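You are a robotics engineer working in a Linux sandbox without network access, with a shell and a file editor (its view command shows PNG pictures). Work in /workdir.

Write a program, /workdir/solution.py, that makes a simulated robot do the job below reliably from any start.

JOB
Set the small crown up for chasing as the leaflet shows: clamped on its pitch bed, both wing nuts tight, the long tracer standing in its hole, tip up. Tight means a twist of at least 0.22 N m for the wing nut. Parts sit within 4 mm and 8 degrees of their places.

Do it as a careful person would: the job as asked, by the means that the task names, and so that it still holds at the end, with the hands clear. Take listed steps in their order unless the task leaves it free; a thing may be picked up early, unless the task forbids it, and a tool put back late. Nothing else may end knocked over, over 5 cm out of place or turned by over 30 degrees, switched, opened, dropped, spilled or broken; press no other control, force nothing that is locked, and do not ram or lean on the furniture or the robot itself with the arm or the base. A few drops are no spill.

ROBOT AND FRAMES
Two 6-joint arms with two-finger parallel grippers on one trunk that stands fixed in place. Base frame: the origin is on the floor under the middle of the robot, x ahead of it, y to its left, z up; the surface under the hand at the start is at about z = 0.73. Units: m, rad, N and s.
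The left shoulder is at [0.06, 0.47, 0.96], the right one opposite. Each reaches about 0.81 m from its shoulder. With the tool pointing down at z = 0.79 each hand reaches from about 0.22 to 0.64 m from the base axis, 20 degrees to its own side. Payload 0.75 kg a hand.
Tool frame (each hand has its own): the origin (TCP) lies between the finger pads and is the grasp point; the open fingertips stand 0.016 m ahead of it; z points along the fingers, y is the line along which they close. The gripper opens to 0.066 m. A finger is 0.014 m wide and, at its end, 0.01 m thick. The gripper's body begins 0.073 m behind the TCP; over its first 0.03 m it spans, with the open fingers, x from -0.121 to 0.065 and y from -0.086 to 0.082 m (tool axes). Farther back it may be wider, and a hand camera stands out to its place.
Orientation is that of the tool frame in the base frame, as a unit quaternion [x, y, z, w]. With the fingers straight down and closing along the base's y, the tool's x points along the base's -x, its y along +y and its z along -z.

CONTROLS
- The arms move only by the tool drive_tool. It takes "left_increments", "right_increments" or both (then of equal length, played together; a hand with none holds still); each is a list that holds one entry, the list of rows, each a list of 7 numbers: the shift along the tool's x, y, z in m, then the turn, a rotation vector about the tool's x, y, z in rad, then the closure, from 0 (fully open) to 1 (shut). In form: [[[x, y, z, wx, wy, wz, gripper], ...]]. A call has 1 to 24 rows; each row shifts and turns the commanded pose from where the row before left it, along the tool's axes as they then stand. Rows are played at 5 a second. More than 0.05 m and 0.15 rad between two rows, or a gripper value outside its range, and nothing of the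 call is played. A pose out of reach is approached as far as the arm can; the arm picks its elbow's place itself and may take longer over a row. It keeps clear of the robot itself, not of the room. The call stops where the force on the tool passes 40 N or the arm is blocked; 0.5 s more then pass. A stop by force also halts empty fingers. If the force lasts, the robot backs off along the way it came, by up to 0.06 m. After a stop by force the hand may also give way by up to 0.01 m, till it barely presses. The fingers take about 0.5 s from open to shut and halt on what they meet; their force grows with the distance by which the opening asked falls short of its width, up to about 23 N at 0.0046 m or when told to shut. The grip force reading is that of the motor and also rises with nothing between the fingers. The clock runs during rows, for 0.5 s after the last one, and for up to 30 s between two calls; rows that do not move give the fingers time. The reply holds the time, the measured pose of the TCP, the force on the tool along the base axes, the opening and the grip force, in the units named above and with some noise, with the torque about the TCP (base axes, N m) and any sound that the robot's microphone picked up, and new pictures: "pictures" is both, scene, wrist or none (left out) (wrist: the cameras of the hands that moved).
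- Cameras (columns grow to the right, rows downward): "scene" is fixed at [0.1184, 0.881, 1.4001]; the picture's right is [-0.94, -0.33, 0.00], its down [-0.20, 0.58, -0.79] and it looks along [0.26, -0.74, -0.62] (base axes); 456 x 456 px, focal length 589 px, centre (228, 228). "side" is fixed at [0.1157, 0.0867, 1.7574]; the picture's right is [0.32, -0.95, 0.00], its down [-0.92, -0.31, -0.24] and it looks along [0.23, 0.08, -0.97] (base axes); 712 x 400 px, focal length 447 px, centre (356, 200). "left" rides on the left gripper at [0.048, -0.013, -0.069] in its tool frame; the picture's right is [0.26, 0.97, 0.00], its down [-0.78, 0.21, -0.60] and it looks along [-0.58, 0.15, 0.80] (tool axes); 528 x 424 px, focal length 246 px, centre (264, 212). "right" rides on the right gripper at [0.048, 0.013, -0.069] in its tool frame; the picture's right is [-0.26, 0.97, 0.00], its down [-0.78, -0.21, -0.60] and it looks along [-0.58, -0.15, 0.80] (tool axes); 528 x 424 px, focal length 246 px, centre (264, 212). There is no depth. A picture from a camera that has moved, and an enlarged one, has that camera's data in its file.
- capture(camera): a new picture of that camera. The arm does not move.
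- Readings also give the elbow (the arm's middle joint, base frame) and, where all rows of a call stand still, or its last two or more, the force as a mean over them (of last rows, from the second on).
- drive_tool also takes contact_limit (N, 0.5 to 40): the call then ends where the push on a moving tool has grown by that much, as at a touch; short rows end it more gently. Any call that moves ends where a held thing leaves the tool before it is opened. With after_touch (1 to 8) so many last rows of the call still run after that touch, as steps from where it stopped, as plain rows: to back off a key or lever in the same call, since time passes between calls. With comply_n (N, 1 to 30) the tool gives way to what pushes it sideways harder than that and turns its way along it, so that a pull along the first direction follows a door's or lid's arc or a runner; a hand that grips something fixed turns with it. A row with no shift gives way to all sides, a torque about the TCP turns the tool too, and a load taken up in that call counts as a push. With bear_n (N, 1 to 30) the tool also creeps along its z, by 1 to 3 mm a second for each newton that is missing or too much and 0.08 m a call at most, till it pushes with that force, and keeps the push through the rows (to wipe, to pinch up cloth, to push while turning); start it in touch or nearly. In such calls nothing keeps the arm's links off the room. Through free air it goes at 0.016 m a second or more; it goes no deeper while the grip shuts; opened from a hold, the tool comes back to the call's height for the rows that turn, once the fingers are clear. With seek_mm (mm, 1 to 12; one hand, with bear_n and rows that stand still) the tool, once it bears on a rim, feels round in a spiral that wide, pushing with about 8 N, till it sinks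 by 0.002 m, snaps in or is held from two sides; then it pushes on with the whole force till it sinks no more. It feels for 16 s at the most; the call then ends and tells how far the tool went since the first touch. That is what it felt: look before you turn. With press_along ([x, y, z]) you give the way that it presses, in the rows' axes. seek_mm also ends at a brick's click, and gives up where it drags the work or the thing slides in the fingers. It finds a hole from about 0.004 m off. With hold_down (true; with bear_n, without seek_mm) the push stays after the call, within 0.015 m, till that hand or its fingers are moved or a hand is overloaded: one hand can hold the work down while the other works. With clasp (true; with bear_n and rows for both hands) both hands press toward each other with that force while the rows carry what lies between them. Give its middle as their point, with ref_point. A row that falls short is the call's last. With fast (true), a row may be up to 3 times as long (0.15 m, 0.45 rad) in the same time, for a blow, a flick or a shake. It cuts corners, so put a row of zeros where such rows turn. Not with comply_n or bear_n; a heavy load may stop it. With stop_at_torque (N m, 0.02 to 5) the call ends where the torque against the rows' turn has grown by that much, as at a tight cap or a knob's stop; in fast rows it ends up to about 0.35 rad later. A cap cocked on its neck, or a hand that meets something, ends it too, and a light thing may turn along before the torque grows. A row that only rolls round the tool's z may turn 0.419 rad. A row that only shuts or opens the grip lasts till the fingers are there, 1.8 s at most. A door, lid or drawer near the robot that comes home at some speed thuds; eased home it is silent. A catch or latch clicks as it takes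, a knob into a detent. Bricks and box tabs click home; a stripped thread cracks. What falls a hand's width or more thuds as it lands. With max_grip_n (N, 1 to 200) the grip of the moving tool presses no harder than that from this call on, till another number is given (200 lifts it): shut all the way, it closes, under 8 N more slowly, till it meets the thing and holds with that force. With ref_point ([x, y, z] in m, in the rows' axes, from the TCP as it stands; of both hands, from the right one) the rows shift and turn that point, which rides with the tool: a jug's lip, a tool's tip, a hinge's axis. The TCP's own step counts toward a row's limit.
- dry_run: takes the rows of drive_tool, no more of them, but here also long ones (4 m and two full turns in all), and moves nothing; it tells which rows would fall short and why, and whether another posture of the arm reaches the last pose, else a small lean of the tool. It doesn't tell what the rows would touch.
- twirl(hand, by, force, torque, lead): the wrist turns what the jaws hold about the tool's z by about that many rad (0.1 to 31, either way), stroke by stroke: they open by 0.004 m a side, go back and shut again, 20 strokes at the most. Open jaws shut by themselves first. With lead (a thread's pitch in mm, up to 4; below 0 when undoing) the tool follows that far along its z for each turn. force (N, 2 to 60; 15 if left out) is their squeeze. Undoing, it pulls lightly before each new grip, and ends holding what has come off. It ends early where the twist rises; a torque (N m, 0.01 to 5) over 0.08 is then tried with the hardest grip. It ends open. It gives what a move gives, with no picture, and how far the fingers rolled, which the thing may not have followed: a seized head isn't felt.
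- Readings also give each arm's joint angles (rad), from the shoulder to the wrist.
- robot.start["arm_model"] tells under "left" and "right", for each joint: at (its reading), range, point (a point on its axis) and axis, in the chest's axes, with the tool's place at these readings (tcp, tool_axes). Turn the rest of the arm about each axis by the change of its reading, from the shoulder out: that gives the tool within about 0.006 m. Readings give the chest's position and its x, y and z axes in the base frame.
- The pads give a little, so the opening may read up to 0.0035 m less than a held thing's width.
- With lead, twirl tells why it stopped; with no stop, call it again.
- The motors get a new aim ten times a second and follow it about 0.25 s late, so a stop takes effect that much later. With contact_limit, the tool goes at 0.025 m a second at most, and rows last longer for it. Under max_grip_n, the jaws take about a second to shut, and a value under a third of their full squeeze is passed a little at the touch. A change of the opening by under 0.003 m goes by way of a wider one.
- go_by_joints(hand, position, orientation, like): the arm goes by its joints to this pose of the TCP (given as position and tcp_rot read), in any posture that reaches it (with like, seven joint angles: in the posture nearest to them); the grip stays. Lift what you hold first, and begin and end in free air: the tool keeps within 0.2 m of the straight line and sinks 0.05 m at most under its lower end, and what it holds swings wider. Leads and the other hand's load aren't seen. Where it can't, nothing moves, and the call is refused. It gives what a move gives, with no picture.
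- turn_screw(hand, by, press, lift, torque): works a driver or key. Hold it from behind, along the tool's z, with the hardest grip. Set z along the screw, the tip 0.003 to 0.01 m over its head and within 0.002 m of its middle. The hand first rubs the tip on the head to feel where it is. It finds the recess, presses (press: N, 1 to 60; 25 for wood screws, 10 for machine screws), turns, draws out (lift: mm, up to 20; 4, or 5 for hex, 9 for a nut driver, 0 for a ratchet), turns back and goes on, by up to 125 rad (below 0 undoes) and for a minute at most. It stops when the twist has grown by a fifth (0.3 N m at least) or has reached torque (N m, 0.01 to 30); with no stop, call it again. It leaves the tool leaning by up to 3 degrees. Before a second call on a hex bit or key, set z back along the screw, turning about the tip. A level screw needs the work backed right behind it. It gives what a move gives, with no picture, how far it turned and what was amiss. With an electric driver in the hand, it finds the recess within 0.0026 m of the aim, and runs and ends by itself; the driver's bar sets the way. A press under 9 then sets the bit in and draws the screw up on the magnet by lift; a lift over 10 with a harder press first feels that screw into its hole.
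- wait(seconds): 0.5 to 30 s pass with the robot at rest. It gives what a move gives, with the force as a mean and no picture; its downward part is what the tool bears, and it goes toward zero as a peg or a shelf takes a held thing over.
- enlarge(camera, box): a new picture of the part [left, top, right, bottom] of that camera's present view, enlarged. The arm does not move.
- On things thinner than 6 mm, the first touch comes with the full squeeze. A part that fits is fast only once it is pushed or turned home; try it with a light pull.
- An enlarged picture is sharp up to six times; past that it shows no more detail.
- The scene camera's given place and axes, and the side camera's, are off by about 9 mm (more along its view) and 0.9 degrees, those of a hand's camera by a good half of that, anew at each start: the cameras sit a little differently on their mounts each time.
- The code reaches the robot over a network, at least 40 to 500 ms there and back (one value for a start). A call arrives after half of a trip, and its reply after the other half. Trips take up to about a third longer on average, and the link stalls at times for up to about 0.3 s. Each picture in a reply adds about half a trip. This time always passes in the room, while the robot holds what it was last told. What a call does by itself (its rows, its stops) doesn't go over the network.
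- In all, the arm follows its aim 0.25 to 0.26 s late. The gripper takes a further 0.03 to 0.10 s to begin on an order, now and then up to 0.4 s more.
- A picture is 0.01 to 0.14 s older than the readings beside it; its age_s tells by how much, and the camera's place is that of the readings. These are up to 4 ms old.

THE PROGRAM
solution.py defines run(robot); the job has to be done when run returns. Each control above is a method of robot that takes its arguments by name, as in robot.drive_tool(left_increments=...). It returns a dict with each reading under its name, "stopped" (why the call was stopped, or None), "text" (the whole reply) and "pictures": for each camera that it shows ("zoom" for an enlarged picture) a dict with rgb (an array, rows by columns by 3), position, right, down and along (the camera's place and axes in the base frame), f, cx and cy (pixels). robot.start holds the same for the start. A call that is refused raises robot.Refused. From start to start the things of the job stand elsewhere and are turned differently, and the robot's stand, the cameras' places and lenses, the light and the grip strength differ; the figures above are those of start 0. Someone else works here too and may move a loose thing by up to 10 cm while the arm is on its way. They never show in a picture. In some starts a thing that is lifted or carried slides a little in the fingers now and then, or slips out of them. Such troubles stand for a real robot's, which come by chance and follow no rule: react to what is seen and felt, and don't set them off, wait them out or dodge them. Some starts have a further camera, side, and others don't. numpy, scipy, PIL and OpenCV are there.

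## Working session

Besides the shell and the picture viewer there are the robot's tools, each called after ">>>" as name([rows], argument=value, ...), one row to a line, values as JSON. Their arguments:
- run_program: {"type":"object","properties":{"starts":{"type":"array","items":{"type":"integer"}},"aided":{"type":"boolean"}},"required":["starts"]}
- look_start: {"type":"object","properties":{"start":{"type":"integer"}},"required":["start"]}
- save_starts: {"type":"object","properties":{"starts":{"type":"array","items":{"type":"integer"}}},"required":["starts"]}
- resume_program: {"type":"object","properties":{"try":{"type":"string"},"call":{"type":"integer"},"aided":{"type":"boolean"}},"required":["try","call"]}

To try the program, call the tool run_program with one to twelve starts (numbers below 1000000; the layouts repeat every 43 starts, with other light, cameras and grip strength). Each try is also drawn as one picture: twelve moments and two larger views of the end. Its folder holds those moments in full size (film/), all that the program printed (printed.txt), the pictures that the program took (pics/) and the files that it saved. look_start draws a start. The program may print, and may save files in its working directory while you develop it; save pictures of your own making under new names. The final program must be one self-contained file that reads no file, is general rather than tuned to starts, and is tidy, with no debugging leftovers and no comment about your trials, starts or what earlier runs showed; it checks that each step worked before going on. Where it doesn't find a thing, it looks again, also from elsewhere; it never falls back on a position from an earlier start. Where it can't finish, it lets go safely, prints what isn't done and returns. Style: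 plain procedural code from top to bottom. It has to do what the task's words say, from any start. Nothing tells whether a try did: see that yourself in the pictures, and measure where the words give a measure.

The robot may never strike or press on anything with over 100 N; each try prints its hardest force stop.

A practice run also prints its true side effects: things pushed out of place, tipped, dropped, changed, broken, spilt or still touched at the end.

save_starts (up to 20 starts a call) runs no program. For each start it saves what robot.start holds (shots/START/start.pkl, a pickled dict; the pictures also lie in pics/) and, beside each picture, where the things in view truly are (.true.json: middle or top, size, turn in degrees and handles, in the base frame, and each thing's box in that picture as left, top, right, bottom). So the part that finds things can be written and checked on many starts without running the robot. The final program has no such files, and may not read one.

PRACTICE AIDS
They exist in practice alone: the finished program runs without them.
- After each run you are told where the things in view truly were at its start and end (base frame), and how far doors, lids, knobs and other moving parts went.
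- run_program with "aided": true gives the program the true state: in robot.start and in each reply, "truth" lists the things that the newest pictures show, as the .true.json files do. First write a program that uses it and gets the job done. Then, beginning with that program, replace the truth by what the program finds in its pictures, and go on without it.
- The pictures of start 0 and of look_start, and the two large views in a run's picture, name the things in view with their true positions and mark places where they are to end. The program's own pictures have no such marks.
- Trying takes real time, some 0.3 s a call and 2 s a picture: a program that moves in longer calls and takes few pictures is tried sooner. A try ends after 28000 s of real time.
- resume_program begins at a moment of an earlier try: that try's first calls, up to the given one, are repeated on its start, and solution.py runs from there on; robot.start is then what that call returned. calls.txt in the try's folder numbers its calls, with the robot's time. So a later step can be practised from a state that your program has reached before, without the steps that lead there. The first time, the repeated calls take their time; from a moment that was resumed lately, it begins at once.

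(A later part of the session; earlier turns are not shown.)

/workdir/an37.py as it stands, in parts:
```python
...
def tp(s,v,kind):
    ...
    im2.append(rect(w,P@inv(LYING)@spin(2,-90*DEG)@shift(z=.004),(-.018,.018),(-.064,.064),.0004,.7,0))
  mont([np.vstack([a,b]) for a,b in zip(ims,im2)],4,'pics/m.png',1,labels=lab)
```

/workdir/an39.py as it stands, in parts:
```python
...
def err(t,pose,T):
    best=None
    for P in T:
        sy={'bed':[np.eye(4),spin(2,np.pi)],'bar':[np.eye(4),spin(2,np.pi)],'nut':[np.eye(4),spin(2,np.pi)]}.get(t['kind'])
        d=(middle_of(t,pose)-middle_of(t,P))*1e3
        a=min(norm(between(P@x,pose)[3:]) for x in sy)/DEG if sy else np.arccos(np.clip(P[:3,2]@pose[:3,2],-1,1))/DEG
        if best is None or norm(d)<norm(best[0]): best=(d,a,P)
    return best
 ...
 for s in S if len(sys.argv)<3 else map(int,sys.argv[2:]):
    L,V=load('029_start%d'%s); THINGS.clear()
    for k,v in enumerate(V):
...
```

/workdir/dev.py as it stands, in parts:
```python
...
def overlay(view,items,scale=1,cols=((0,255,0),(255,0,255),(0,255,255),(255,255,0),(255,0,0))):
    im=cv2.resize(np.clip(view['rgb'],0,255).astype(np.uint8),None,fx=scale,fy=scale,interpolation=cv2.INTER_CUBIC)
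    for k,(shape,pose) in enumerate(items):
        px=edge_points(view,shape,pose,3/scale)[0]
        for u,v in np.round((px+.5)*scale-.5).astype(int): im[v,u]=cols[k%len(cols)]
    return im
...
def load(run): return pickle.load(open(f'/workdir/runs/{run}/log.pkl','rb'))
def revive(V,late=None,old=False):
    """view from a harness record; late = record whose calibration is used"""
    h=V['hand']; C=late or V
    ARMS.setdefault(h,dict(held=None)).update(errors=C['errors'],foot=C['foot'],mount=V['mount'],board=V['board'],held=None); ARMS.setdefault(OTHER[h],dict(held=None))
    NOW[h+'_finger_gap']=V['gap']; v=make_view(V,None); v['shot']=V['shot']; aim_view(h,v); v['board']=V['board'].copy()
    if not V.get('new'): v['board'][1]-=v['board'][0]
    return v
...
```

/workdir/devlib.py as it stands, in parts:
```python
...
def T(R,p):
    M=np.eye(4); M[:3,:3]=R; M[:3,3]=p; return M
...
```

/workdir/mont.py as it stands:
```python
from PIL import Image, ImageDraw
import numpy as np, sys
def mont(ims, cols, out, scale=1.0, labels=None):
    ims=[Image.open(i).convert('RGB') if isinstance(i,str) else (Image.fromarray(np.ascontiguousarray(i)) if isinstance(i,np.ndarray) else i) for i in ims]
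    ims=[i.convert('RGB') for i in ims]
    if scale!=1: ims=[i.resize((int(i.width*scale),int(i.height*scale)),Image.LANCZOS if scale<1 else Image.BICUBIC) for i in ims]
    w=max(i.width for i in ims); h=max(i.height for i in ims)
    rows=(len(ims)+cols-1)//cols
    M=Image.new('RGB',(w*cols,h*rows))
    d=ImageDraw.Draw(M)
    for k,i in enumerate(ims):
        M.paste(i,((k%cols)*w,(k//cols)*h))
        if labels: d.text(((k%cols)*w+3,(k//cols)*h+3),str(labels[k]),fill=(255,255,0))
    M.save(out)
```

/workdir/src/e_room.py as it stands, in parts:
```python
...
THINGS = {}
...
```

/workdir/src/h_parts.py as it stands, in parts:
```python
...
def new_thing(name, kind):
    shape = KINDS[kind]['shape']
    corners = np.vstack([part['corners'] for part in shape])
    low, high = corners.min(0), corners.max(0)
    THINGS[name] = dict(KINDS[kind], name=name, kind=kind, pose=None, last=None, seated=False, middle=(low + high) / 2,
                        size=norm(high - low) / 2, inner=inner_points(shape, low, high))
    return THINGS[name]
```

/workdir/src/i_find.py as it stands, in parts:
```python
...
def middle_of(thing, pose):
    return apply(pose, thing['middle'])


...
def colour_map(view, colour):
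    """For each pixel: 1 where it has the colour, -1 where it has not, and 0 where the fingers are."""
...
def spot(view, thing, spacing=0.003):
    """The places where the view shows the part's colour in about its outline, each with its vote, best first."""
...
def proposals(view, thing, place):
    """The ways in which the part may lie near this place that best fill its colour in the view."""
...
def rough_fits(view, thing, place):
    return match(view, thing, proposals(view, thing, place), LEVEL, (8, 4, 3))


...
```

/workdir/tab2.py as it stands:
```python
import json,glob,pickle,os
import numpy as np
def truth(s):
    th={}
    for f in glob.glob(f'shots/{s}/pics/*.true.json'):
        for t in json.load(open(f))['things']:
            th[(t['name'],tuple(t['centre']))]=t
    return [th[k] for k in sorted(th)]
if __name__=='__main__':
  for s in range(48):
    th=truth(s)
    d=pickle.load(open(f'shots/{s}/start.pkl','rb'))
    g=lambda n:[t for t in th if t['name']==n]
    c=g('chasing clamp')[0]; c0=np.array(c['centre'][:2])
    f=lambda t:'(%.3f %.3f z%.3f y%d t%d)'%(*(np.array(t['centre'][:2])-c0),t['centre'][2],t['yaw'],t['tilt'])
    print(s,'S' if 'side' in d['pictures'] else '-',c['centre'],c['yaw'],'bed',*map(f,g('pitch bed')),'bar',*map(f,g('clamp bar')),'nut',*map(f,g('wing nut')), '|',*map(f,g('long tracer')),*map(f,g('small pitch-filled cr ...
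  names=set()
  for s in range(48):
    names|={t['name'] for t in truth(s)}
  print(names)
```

```bash
cd /workdir; python3 tab2.py
```

```text
0 S [0.367, 0.202, 0.807] -90.0 bed (0.156 0.039 z0.760 y-58 t0) bar (0.129 -0.197 z0.756 y-126 t13) nut (-0.039 -0.233 z0.756 y-20 t0) (0.218 -0.299 z0.756 y4 t0) | (0.133 -0.285 z0.764 y-90 t90) (-0.040 0.245 z0.780 y0 t90)
1 S [0.367, 0.102, 0.807] -90.0 bed (0.183 0.102 z0.760 y110 t0) bar (-0.022 -0.242 z0.752 y46 t0) nut (-0.055 -0.152 z0.756 y-2 t0) (0.190 -0.124 z0.756 y-36 t0) | (0.133 -0.285 z0.764 y-90 t90) (-0.040 0.245 z0.780 y0 t90)
2 S [0.367, 0.002, 0.807] -90.0 bed (0.098 0.327 z0.760 y17 t0) bar (0.159 -0.067 z0.752 y-16 t0) nut (-0.044 -0.295 z0.756 y126 t0) (0.043 -0.282 z0.756 y30 t0) | (0.133 -0.285 z0.764 y-90 t90) (-0.040 0.245 z0.780 y0 t90)
3 S [0.417, 0.052, 0.807] -90.0 bed (0.081 0.184 z0.760 y175 t0) bar (0.020 -0.190 z0.761 y-90 t0) nut (-0.061 -0.322 z0.756 y34 t0) (0.204 -0.155 z0.756 y-128 t0) | (0.133 -0.285 z0.764 y-90 t90) (-0.040 0.245 z0.780 y0 t90)
4 S [0.367, 0.002, 0.807] -90.0 bed (0.043 0.302 z0.760 y-83 t0) bar (-0.024 -0.297 z0.752 y-126 t0) nut (0.114 -0.347 z0.756 y71 t0) (0.130 -0.187 z0.756 y99 t0) | (0.133 -0.285 z0.764 y-90 t90) (-0.040 0.245 z0.780 y0 t90)
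5 S [0.417, 0.002, 0.807] -90.0 bed (0.134 0.226 z0.760 y-116 t0) bar (0.020 -0.190 z0.761 y-90 t0) nut (0.055 -0.242 z0.756 y-99 t0) (0.146 -0.069 z0.756 y132 t0) | (0.133 -0.285 z0.764 y-90 t90) (-0.040 0.245 z0.780 y0 t90)
6 S [0.417, 0.052, 0.807] -90.0 bed (0.083 0.297 z0.760 y-144 t0) bar (0.057 -0.326 z0.752 y-83 t0) nut (0.055 -0.240 z0.756 y-98 t0) (0.181 -0.047 z0.756 y-15 t0) | (0.133 -0.285 z0.764 y-90 t90) (-0.040 0.245 z0.780 y0 t90)
7 S [0.367, 0.002, 0.807] -90.0 bed (0.168 0.312 z0.760 y-34 t0) bar (0.186 -0.072 z0.752 y172 t0) nut (0.002 -0.281 z0.756 y92 t0) (0.126 -0.238 z0.756 y145 t0) | (0.133 -0.285 z0.764 y-90 t90) (-0.040 0.245 z0.780 y0 t90)
8 S [0.417, 0.002, 0.807] -90.0 bed (0.125 0.265 z0.760 y137 t0) bar (0.020 -0.190 z0.761 y-90 t0) nut (0.072 -0.236 z0.756 y-144 t0) (0.125 -0.341 z0.756 y46 t0) | (0.133 -0.285 z0.764 y-90 t90) (-0.040 0.245 z0.780 y0 t90)
9 S [0.417, -0.048, 0.807] -90.0 bed (0.109 0.196 z0.760 y165 t0) bar (0.155 -0.132 z0.752 y153 t0) nut (-0.116 -0.316 z0.756 y7 t0) (-0.097 -0.206 z0.756 y-23 t0) | (0.133 -0.285 z0.764 y-90 t90) (-0.040 0.245 z0.780 y0 t90)
10 S [0.367, 0.002, 0.807] -90.0 bed (0.177 0.279 z0.760 y-81 t0) bar (0.145 -0.210 z0.752 y-56 t0) nut (0.112 -0.361 z0.756 y-7 t0) (0.151 -0.059 z0.756 y171 t0) | (0.133 -0.285 z0.764 y-90 t90) (-0.040 0.245 z0.780 y0 t90)
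11 S [0.417, 0.052, 0.807] -90.0 bed (0.125 0.309 z0.760 y-153 t0) bar (0.020 -0.190 z0.761 y-90 t0) nut (-0.074 -0.354 z0.756 y-54 t0) (-0.023 -0.300 z0.756 y141 t0) | (0.133 -0.285 z0.764 y-90 t90) (-0.040 0.245 z0.780 y0 t90)
12 S [0.417, 0.052, 0.807] -90.0 bed (0.095 0.221 z0.760 y14 t0) bar (-0.016 -0.239 z0.752 y-90 t0) nut (-0.124 -0.187 z0.756 y100 t0) (0.207 -0.183 z0.756 y-7 t0) | (0.133 -0.285 z0.764 y-90 t90) (-0.040 0.245 z0.780 y0 t90)
13 S [0.417, 0.002, 0.807] -90.0 bed (0.044 0.222 z0.760 y-99 t0) bar (0.136 -0.140 z0.752 y-7 t0) nut (-0.041 -0.149 z0.756 y9 t0) (0.192 -0.149 z0.756 y89 t0) | (0.133 -0.285 z0.764 y-90 t90) (-0.040 0.245 z0.780 y0 t90)
14 S [0.367, 0.202, 0.807] -90.0 bed (0.166 -0.044 z0.760 y-95 t0) bar (0.043 -0.228 z0.756 y-94 t13) nut (-0.073 -0.254 z0.756 y-105 t0) (-0.044 -0.381 z0.741 y26 t0) | (0.133 -0.285 z0.764 y-90 t90) (-0.040 0.245 z0.780 y0 t90)
15 S [0.417, -0.048, 0.807] -90.0 bed (0.045 0.198 z0.760 y-86 t0) bar (0.137 -0.108 z0.752 y-168 t0) nut (-0.023 -0.244 z0.756 y132 t0) (0.043 -0.254 z0.756 y16 t0) | (0.133 -0.285 z0.764 y-90 t90) (-0.040 0.245 z0.780 y0 t90)
16 S [0.467, 0.102, 0.807] -90.0 bed (0.165 0.280 z0.760 y123 t0) bar (0.020 -0.190 z0.761 y-90 t0) nut (0.017 -0.300 z0.756 y-110 t0) (0.089 -0.355 z0.756 y-90 t0) | (0.133 -0.285 z0.764 y-90 t90) (-0.040 0.245 z0.780 y0 t90)
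17 S [0.367, 0.002, 0.807] -90.0 bed (0.169 0.259 z0.760 y130 t0) bar (0.110 -0.357 z0.752 y-89 t0) nut (-0.055 -0.225 z0.756 y-131 t0) (0.185 -0.109 z0.756 y130 t0) | (0.133 -0.285 z0.764 y-90 t90) (-0.040 0.245 z0.780 y0 t90)
18 S [0.417, -0.048, 0.807] -90.0 bed (0.096 0.195 z0.760 y97 t0) bar (0.104 -0.209 z0.752 y125 t0) nut (-0.053 -0.247 z0.756 y152 t0) (-0.031 -0.399 z0.738 y-3 t98) | (0.133 -0.285 z0.764 y-90 t90) (-0.040 0.245 z0.780 y0 t90)
19 S [0.367, 0.002, 0.807] -90.0 bed (0.155 0.244 z0.760 y41 t0) bar (0.000 -0.265 z0.756 y141 t11) nut (0.006 -0.389 z0.738 y35 t98) (0.139 -0.161 z0.756 y81 t0) | (0.133 -0.285 z0.764 y-90 t90) (-0.040 0.245 z0.780 y0 t90)
20 S [0.467, 0.102, 0.807] -90.0 bed (0.114 0.310 z0.760 y108 t0) bar (-0.011 -0.350 z0.752 y93 t0) nut (-0.110 -0.225 z0.756 y169 t0) (0.142 -0.324 z0.756 y-1 t0) | (0.133 -0.285 z0.764 y-90 t90) (-0.040 0.245 z0.780 y0 t90)
21 S [0.367, 0.002, 0.807] -90.0 bed (0.060 0.262 z0.760 y111 t0) bar (0.040 -0.234 z0.752 y-87 t0) nut (0.124 -0.066 z0.756 y172 t0) (0.162 -0.119 z0.756 y-113 t0) | (0.133 -0.285 z0.764 y-90 t90) (-0.040 0.245 z0.780 y0 t90)
22 S [0.417, 0.052, 0.807] -90.0 bed (0.136 0.183 z0.760 y90 t0) bar (-0.041 -0.342 z0.752 y91 t0) nut (-0.007 -0.153 z0.756 y-165 t0) (0.127 -0.332 z0.756 y-50 t0) | (0.133 -0.285 z0.764 y-90 t90) (-0.040 0.245 z0.780 y0 t90)
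23 S [0.367, -0.098, 0.807] -90.0 bed (0.080 0.223 z0.760 y-38 t0) bar (-0.005 -0.351 z0.752 y-97 t0) nut (0.015 -0.147 z0.756 y176 t0) (0.215 -0.285 z0.756 y-101 t0) | (0.133 -0.285 z0.764 y-90 t90) (-0.040 0.245 z0.780 y0 t90)
24 S [0.467, 0.102, 0.807] -90.0 bed (0.142 0.184 z0.760 y164 t0) bar (0.028 -0.239 z0.752 y-80 t0) nut (-0.071 -0.310 z0.756 y26 t0) (0.185 -0.343 z0.756 y-40 t0) | (0.133 -0.285 z0.764 y-90 t90) (-0.040 0.245 z0.780 y0 t90)
25 S [0.417, -0.048, 0.807] -90.0 bed (0.118 0.286 z0.760 y-151 t0) bar (0.128 -0.113 z0.752 y1 t0) nut (-0.104 -0.171 z0.756 y-90 t0) (-0.038 -0.398 z0.738 y-3 t98) | (0.133 -0.285 z0.764 y-90 t90) (-0.040 0.245 z0.780 y0 t90)
26 S [0.367, 0.002, 0.807] -90.0 bed (0.081 0.236 z0.760 y21 t0) bar (0.162 -0.095 z0.752 y30 t0) nut (-0.091 -0.298 z0.756 y175 t0) (0.048 -0.244 z0.756 y-62 t0) | (0.133 -0.285 z0.764 y-90 t90) (-0.040 0.245 z0.780 y0 t90)
27 S [0.367, 0.002, 0.807] -90.0 bed (0.064 0.235 z0.760 y178 t0) bar (-0.025 -0.261 z0.752 y57 t0) nut (0.131 -0.115 z0.756 y-74 t0) (0.172 -0.249 z0.756 y176 t0) | (0.133 -0.285 z0.764 y-90 t90) (-0.040 0.245 z0.780 y0 t90)
28 S [0.367, 0.002, 0.807] -90.0 bed (0.124 0.312 z0.760 y-124 t0) bar (0.130 -0.233 z0.752 y101 t0) nut (-0.032 -0.154 z0.756 y168 t0) (0.046 -0.304 z0.756 y-14 t0) | (0.133 -0.285 z0.764 y-90 t90) (-0.040 0.245 z0.780 y0 t90)
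29 S [0.367, 0.052, 0.807] -90.0 bed (0.104 0.318 z0.760 y-165 t0) bar (0.020 -0.190 z0.761 y-90 t0) nut (-0.086 -0.317 z0.756 y-171 t0) (0.090 -0.250 z0.756 y-27 t0) | (0.133 -0.285 z0.764 y-90 t90) (-0.040 0.245 z0.780 y0 t90)
30 S [0.417, -0.048, 0.807] -90.0 bed (0.061 0.351 z0.760 y-89 t0) bar (0.020 -0.190 z0.761 y-90 t0) nut (-0.120 -0.226 z0.756 y-34 t0) (-0.095 -0.284 z0.756 y-61 t0) | (0.133 -0.285 z0.764 y-90 t90) (-0.040 0.245 z0.780 y0 t90)
31 S [0.417, 0.102, 0.807] -90.0 bed (0.180 0.248 z0.760 y94 t0) bar (-0.011 -0.250 z0.752 y98 t0) nut (-0.130 -0.142 z0.756 y-91 t0) (-0.024 -0.334 z0.756 y144 t0) | (0.133 -0.285 z0.764 y-90 t90) (-0.040 0.245 z0.780 y0 t90)
32 S [0.417, -0.048, 0.807] -90.0 bed (0.129 0.228 z0.760 y-36 t0) bar (0.129 -0.244 z0.752 y-98 t0) nut (-0.047 -0.322 z0.756 y-56 t0) (0.147 -0.093 z0.756 y-57 t0) | (0.133 -0.285 z0.764 y-90 t90) (-0.040 0.245 z0.780 y0 t90)
33 S [0.367, -0.048, 0.807] -90.0 bed (0.160 0.101 z0.760 y136 t0) bar (0.155 -0.121 z0.752 y23 t0) nut (0.032 -0.213 z0.756 y81 t0) (0.142 -0.366 z0.756 y15 t0) | (0.133 -0.285 z0.764 y-90 t90) (-0.040 0.245 z0.780 y0 t90)
34 S [0.367, -0.098, 0.807] -90.0 bed (0.112 0.284 z0.760 y-84 t0) bar (0.015 -0.267 z0.756 y150 t7) nut (0.104 -0.386 z0.738 y7 t98) (0.152 -0.222 z0.756 y-4 t0) | (0.133 -0.285 z0.764 y-90 t90) (-0.040 0.245 z0.780 y0 t90)
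35 S [0.417, -0.098, 0.807] -90.0 bed (0.138 0.206 z0.760 y159 t0) bar (-0.036 -0.250 z0.752 y-70 t0) nut (0.080 -0.337 z0.756 y83 t0) (0.129 -0.236 z0.756 y38 t0) | (0.133 -0.285 z0.764 y-90 t90) (-0.040 0.245 z0.780 y0 t90)
36 S [0.367, 0.002, 0.807] -90.0 bed (0.086 0.274 z0.760 y61 t0) bar (0.102 -0.180 z0.758 y79 t6) nut (0.126 -0.369 z0.756 y-112 t0) (0.135 0.017 z0.756 y156 t0) | (0.133 -0.285 z0.764 y-90 t90) (-0.040 0.245 z0.780 y0 t90)
37 S [0.467, 0.052, 0.807] -90.0 bed (0.135 0.310 z0.760 y34 t0) bar (-0.028 -0.268 z0.757 y-174 t5) nut (0.052 -0.270 z0.756 y-121 t0) (0.109 -0.337 z0.756 y162 t0) | (0.133 -0.285 z0.764 y-90 t90) (-0.040 0.245 z0.780 y0 t90)
38 S [0.367, 0.002, 0.807] -90.0 bed (0.139 0.280 z0.760 y-155 t0) bar (0.000 -0.293 z0.752 y6 t0) nut (0.097 -0.244 z0.756 y166 t0) (0.195 -0.162 z0.756 y3 t0) | (0.133 -0.285 z0.764 y-90 t90) (-0.040 0.245 z0.780 y0 t90)
39 S [0.417, -0.098, 0.807] -90.0 bed (0.088 0.324 z0.760 y-100 t0) bar (0.020 -0.190 z0.761 y-90 t0) nut (0.001 -0.349 z0.756 y-127 t0) (0.202 -0.174 z0.756 y19 t0) | (0.133 -0.285 z0.764 y-90 t90) (-0.040 0.245 z0.780 y0 t90)
40 S [0.417, 0.002, 0.807] -90.0 bed (0.113 0.286 z0.760 y39 t0) bar (0.020 -0.190 z0.761 y-90 t0) nut (0.152 -0.023 z0.756 y39 t0) (0.159 -0.175 z0.756 y-18 t0) | (0.133 -0.285 z0.764 y-90 t90) (-0.040 0.245 z0.780 y0 t90)
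41 S [0.367, 0.002, 0.807] -90.0 bed (0.047 0.306 z0.760 y-107 t0) bar (0.155 -0.179 z0.752 y170 t0) nut (-0.101 -0.341 z0.756 y95 t0) (0.037 -0.318 z0.756 y6 t0) | (0.132 -0.285 z0.764 y-90 t90) (-0.040 0.245 z0.780 y0 t90)
42 S [0.417, -0.048, 0.807] -90.0 bed (0.072 0.330 z0.760 y-31 t0) bar (0.020 -0.190 z0.761 y-90 t0) nut (0.087 -0.367 z0.756 y-112 t0) (0.196 -0.133 z0.756 y146 t0) | (0.133 -0.285 z0.764 y-90 t90) (-0.040 0.245 z0.780 y0 t90)
43 S [0.367, 0.202, 0.807] -90.0 bed (0.156 0.039 z0.760 y-58 t0) bar (0.129 -0.197 z0.756 y-126 t13) nut (-0.039 -0.233 z0.756 y-20 t0) (0.218 -0.299 z0.756 y4 t0) | (0.133 -0.285 z0.764 y-90 t90) (-0.040 0.245 z0.780 y0 t90)
44 S [0.367, 0.102, 0.807] -90.0 bed (0.183 0.102 z0.760 y110 t0) bar (-0.022 -0.242 z0.752 y46 t0) nut (-0.055 -0.152 z0.756 y-2 t0) (0.190 -0.124 z0.756 y-36 t0) | (0.133 -0.285 z0.764 y-90 t90) (-0.040 0.245 z0.780 y0 t90)
45 S [0.367, 0.002, 0.807] -90.0 bed (0.098 0.327 z0.760 y17 t0) bar (0.159 -0.067 z0.752 y-15 t0) nut (-0.044 -0.295 z0.756 y126 t0) (0.043 -0.282 z0.756 y30 t0) | (0.133 -0.285 z0.764 y-90 t90) (-0.040 0.245 z0.780 y0 t90)
46 S [0.417, 0.052, 0.807] -90.0 bed (0.081 0.184 z0.760 y175 t0) bar (0.020 -0.190 z0.761 y-90 t0) nut (-0.061 -0.322 z0.756 y34 t0) (0.204 -0.155 z0.756 y-128 t0) | (0.133 -0.285 z0.764 y-90 t90) (-0.040 0.245 z0.780 y0 t90)
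47 S [0.367, 0.002, 0.807] -90.0 bed (0.043 0.302 z0.760 y-83 t0) bar (-0.024 -0.297 z0.752 y-126 t0) nut (0.114 -0.347 z0.756 y71 t0) (0.130 -0.187 z0.756 y99 t0) | (0.133 -0.285 z0.764 y-90 t90) (-0.040 0.245 z0.780 y0 t90)
{'leaflet', 'plate block', 'small pitch-filled crown', 'clamp bar', 'blue name plate', 'wing nut', 'grey work board', 'pitch bed', 'long tracer', 'red name plate', 'chasing clamp', 'yellow name plate'}
```

View /workdir/start0/pics/000_scene.png

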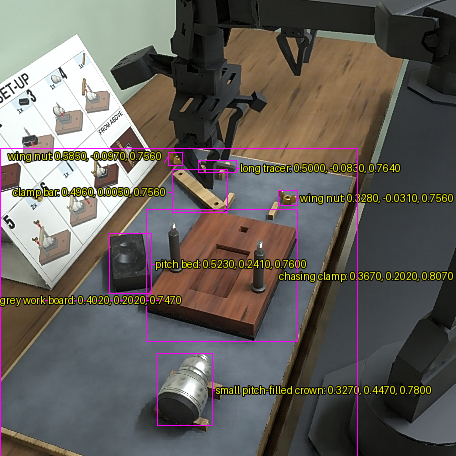

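```bash
cd /workdir && export OMP_NUM_THREADS=1 && cat > an40.py <<'EOF'
from dev import *
from an37 import tp,S
from an39 import err
import dev,time
kind=sys.argv[1]; ims=[];lab=[]
for s in map(int,sys.argv[2:]):
    L,V=load('029_start%d'%s); THINGS.clear()
    for k,v in enumerate(V):
        tag=v.get('tag','')
        if tag.rstrip('12')==kind:
            t=new_thing(kind,kind); w=revive(v); T=tp(s,v,kind)
            sp=spot(w,t); print(s,[(round(a,2),(p*1e3).round()) for a,p in sp], [(middle_of(t,P)*1e3).round() for P in T])
            p=sp[0][1] if sp else middle_of(t,T[0])
            pr=proposals(w,t,p)
            for q in pr[:6]: d,a,_=err(t,q,T); print('   prop',d.round(1),round(a))
            f=rough_fits(w,t,p)
            for sc,q in f[:4]: d,a,_=err(t,q,T); print('   fit %.2f'%sc,d.round(1),round(a))
            ims.append(overlay(w,[(t['shape'],f[0][1]),(t['shape'],T[0])])); lab.append(s)
            cm=colour_map(w,t['colour']); ims.append(np.uint8(127+127*cm)[...,None].repeat(3,2)); lab.append(s)
mont(ims,4,'pics/m.png',.75,labels=lab)
EOF
python3 an40.py bed 19 37 0 17
```

```text
19 [(np.float64(0.51), array([165., 257.,  15.])), (np.float64(0.25), array([126., 224.,  15.])), (np.float64(0.18), array([180., 305.,  15.]))] [array([155., 244.,  15.])]
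   prop [12.1 12.7 -0. ] 1
   prop [12.1 12.7 -0. ] 1
   prop [13.7 14.4 -0. ] 9
   prop [13.7 14.4 -0. ] 9
   prop [12.6 14.3 -0. ] 11
   prop [12.6 14.3 -0. ] 11
   fit 0.32 [11.9 13.2 -0.1] 0
   fit 0.30 [12.2 13.5 -0.2] 0
   fit 0.28 [12.2 13.4 -0.1] 0
   fit 0.26 [11.7 13.2 -0.3] 1
37 [(np.float64(0.5), array([150., 323.,  15.])), (np.float64(0.24), array([102., 305.,  15.])), (np.float64(0.19), array([201., 311.,  15.]))] [array([135., 310.,  15.])]
   prop [15.2  9.4 -0. ] 4
   prop [15.2  9.4 -0. ] 4
   prop [15.2 12.2 -0. ] 6
   prop [15.2 12.2 -0. ] 6
   prop [15.  13.3 -0. ] 14
   prop [15.  13.3 -0. ] 14
   fit 0.32 [15.3 10.7  0.1] 1
   fit 0.32 [15.4 10.7  0.1] 1
   fit 0.31 [ 8.9 10.5  0.2] 34
   fit 0.31 [ 8.9 10.3  0.3] 34
0 [(np.float64(0.38), array([153.,  44.,  15.])), (np.float64(0.22), array([177.,  -1.,  15.])), (np.float64(0.16), array([117.,  80.,  15.]))] [array([156.,  39.,  15.])]
   prop [ 1.3  1.  -0. ] 2
   prop [ 1.3  1.  -0. ] 2
   prop [ 4.1  2.3 -0. ] 8
   prop [ 4.1  2.3 -0. ] 8
   prop [ 7.7  1.3 -0. ] 12
   prop [ 7.7  1.3 -0. ] 12
   fit 0.76 [0.2 0.3 0. ] 0
   fit 0.76 [0.2 0.3 0.1] 0
   fit 0.45 [ 2.5  1.6 -0.3] 4
   fit 0.44 [ 2.7  1.5 -0.2] 4
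17 [(np.float64(0.44), array([171., 257.,  15.])), (np.float64(0.23), array([156., 305.,  15.])), (np.float64(0.17), array([216., 233.,  15.]))] [array([169., 259.,  15.])]
   prop [ 0.7  0.6 -0. ] 0
   prop [ 0.7  0.6 -0. ] 0
   prop [ 3.5  2.2 -0. ] 10
   prop [ 3.5  2.2 -0. ] 10
   prop [ 1.7  3.4 -0. ] 10
   prop [ 1.7  3.4 -0. ] 10
   fit 0.77 [ 0.7 -0.2  0.3] 0
   fit 0.77 [ 0.7 -0.2  0.3] 0
   fit 0.53 [ 2.7  1.  -0.3] 3
   fit 0.51 [ 2.9  1.3 -0.2] 3
```

View /workdir/pics/m.png

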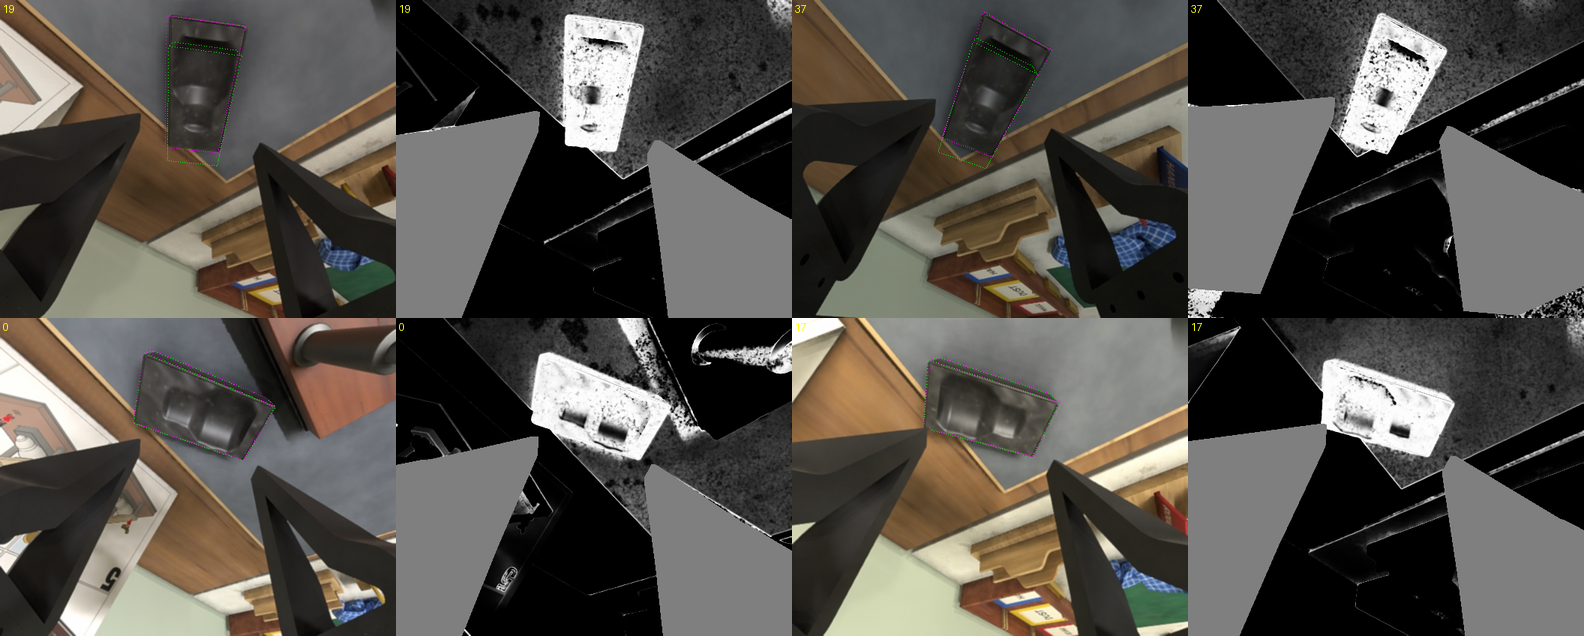

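```bash
cd /workdir && export OMP_NUM_THREADS=1 && python3 an40.py crown 17 0 36 1 14 18 19 25 | grep -v prop
```

```text
17 [(np.float64(0.55), array([-168.,  254.,   26.])), (np.float64(0.53), array([-168.,  347.,   26.])), (np.float64(0.52), array([-30., 401.,  26.])), (np.float64(0.52), array([-39., 251.,  26.]))] [array([-40., 245.,  35.])]
   fit 0.17 [-128.6   21.2  -23.5] 160
   fit 0.16 [-131.6    0.3  -23.4] 30
   fit 0.14 [-131.1    4.   -23.5] 14
   fit 0.14 [-139.2    9.5  -23.6] 139
0 [(np.float64(0.64), array([-36., 245.,  26.])), (np.float64(0.49), array([-30., 404.,  26.])), (np.float64(0.49), array([-81., 404.,  26.])), (np.float64(0.34), array([ 21., 398.,  26.]))] [array([-40., 245.,  35.])]
   fit 0.44 [ 3.7 -1.1  0.2] 9
   fit 0.42 [ 5.4  0.9 -0.1] 16
   fit 0.41 [ 5.2  7.5 -0.1] 163
   fit 0.40 [ 0.8 -2.8  0. ] 3
36 [(np.float64(0.68), array([-39., 245.,  26.])), (np.float64(0.49), array([-84., 401.,  26.])), (np.float64(0.41), array([111., 401.,  26.])), (np.float64(0.32), array([-39., 296.,  26.]))] [array([-40., 245.,  35.])]
   fit 0.58 [-3.2 -0.2 -0.5] 1
   fit 0.43 [-2.2 -1.   0.6] 4
   fit 0.34 [ 2.5 11.   0.2] 151
   fit 0.33 [-2.6 -4.2 -0.3] 11
1 [(np.float64(0.55), array([-36., 245.,  26.])), (np.float64(0.51), array([-30., 404.,  26.])), (np.float64(0.48), array([-78., 419.,  26.])), (np.float64(0.36), array([-126.,  401.,   26.]))] [array([-40., 245.,  35.])]
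   fit 0.47 [ 3.1 -0.7  0.3] 7
   fit 0.45 [ 1.5 -3.7 -0.3] 1
   fit 0.45 [ 0.5 -3.3 -0.5] 10
   fit 0.43 [ 6.  11.9 -0.1] 152
14 [(np.float64(0.63), array([-39., 254.,  26.])), (np.float64(0.56), array([-165.,  176.,   26.])), (np.float64(0.55), array([-168.,  236.,   26.])), (np.float64(0.51), array([-12., 401.,  26.]))] [array([-40., 245.,  35.])]
   fit 0.69 [ 0.9  1.7 -0.1] 0
   fit 0.51 [3.4 1.1 0.3] 7
   fit 0.48 [-1.2 -0.5  0.2] 6
   fit 0.42 [11.1  5.  -0.1] 33
18 [(np.float64(0.55), array([-15., 401.,  26.])), (np.float64(0.54), array([-39., 251.,  26.])), (np.float64(0.51), array([ 72., 401.,  26.])), (np.float64(0.48), array([-174.,  284.,   26.]))] [array([-40., 245.,  35.])]
   fit 0.27 [ 45.  169.3 -23.5] 76
   fit 0.26 [ 12.1 174.  -23.5] 92
   fit 0.24 [ 18.5 172.1 -23.5] 86
   fit 0.22 [ 13.7 173.9 -23.5] 33
19 [(np.float64(0.62), array([-36., 242.,  26.])), (np.float64(0.54), array([-27., 407.,  26.])), (np.float64(0.48), array([ 24., 407.,  26.])), (np.float64(0.48), array([-78., 407.,  26.]))] [array([-40., 245.,  35.])]
   fit 0.69 [-1.4  0.3 -0.4] 1
   fit 0.44 [ 4.1  0.9 -0.1] 18
   fit 0.43 [ 1.7 -0.5  0.2] 8
   fit 0.38 [-0.8 -3.4 -0.2] 9
25 [(np.float64(0.6), array([-36., 251.,  26.])), (np.float64(0.54), array([-24., 401.,  26.])), (np.float64(0.49), array([-177.,  287.,   26.])), (np.float64(0.49), array([ 69., 401.,  26.]))] [array([-40., 245.,  35.])]
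   fit 0.69 [ 1.9  0.9 -0.2] 0
   fit 0.68 [ 1.9  1.  -0.2] 1
   fit 0.49 [ 4.7 -0.   0.4] 8
   fit 0.46 [6.4 1.7 0.1] 13
```

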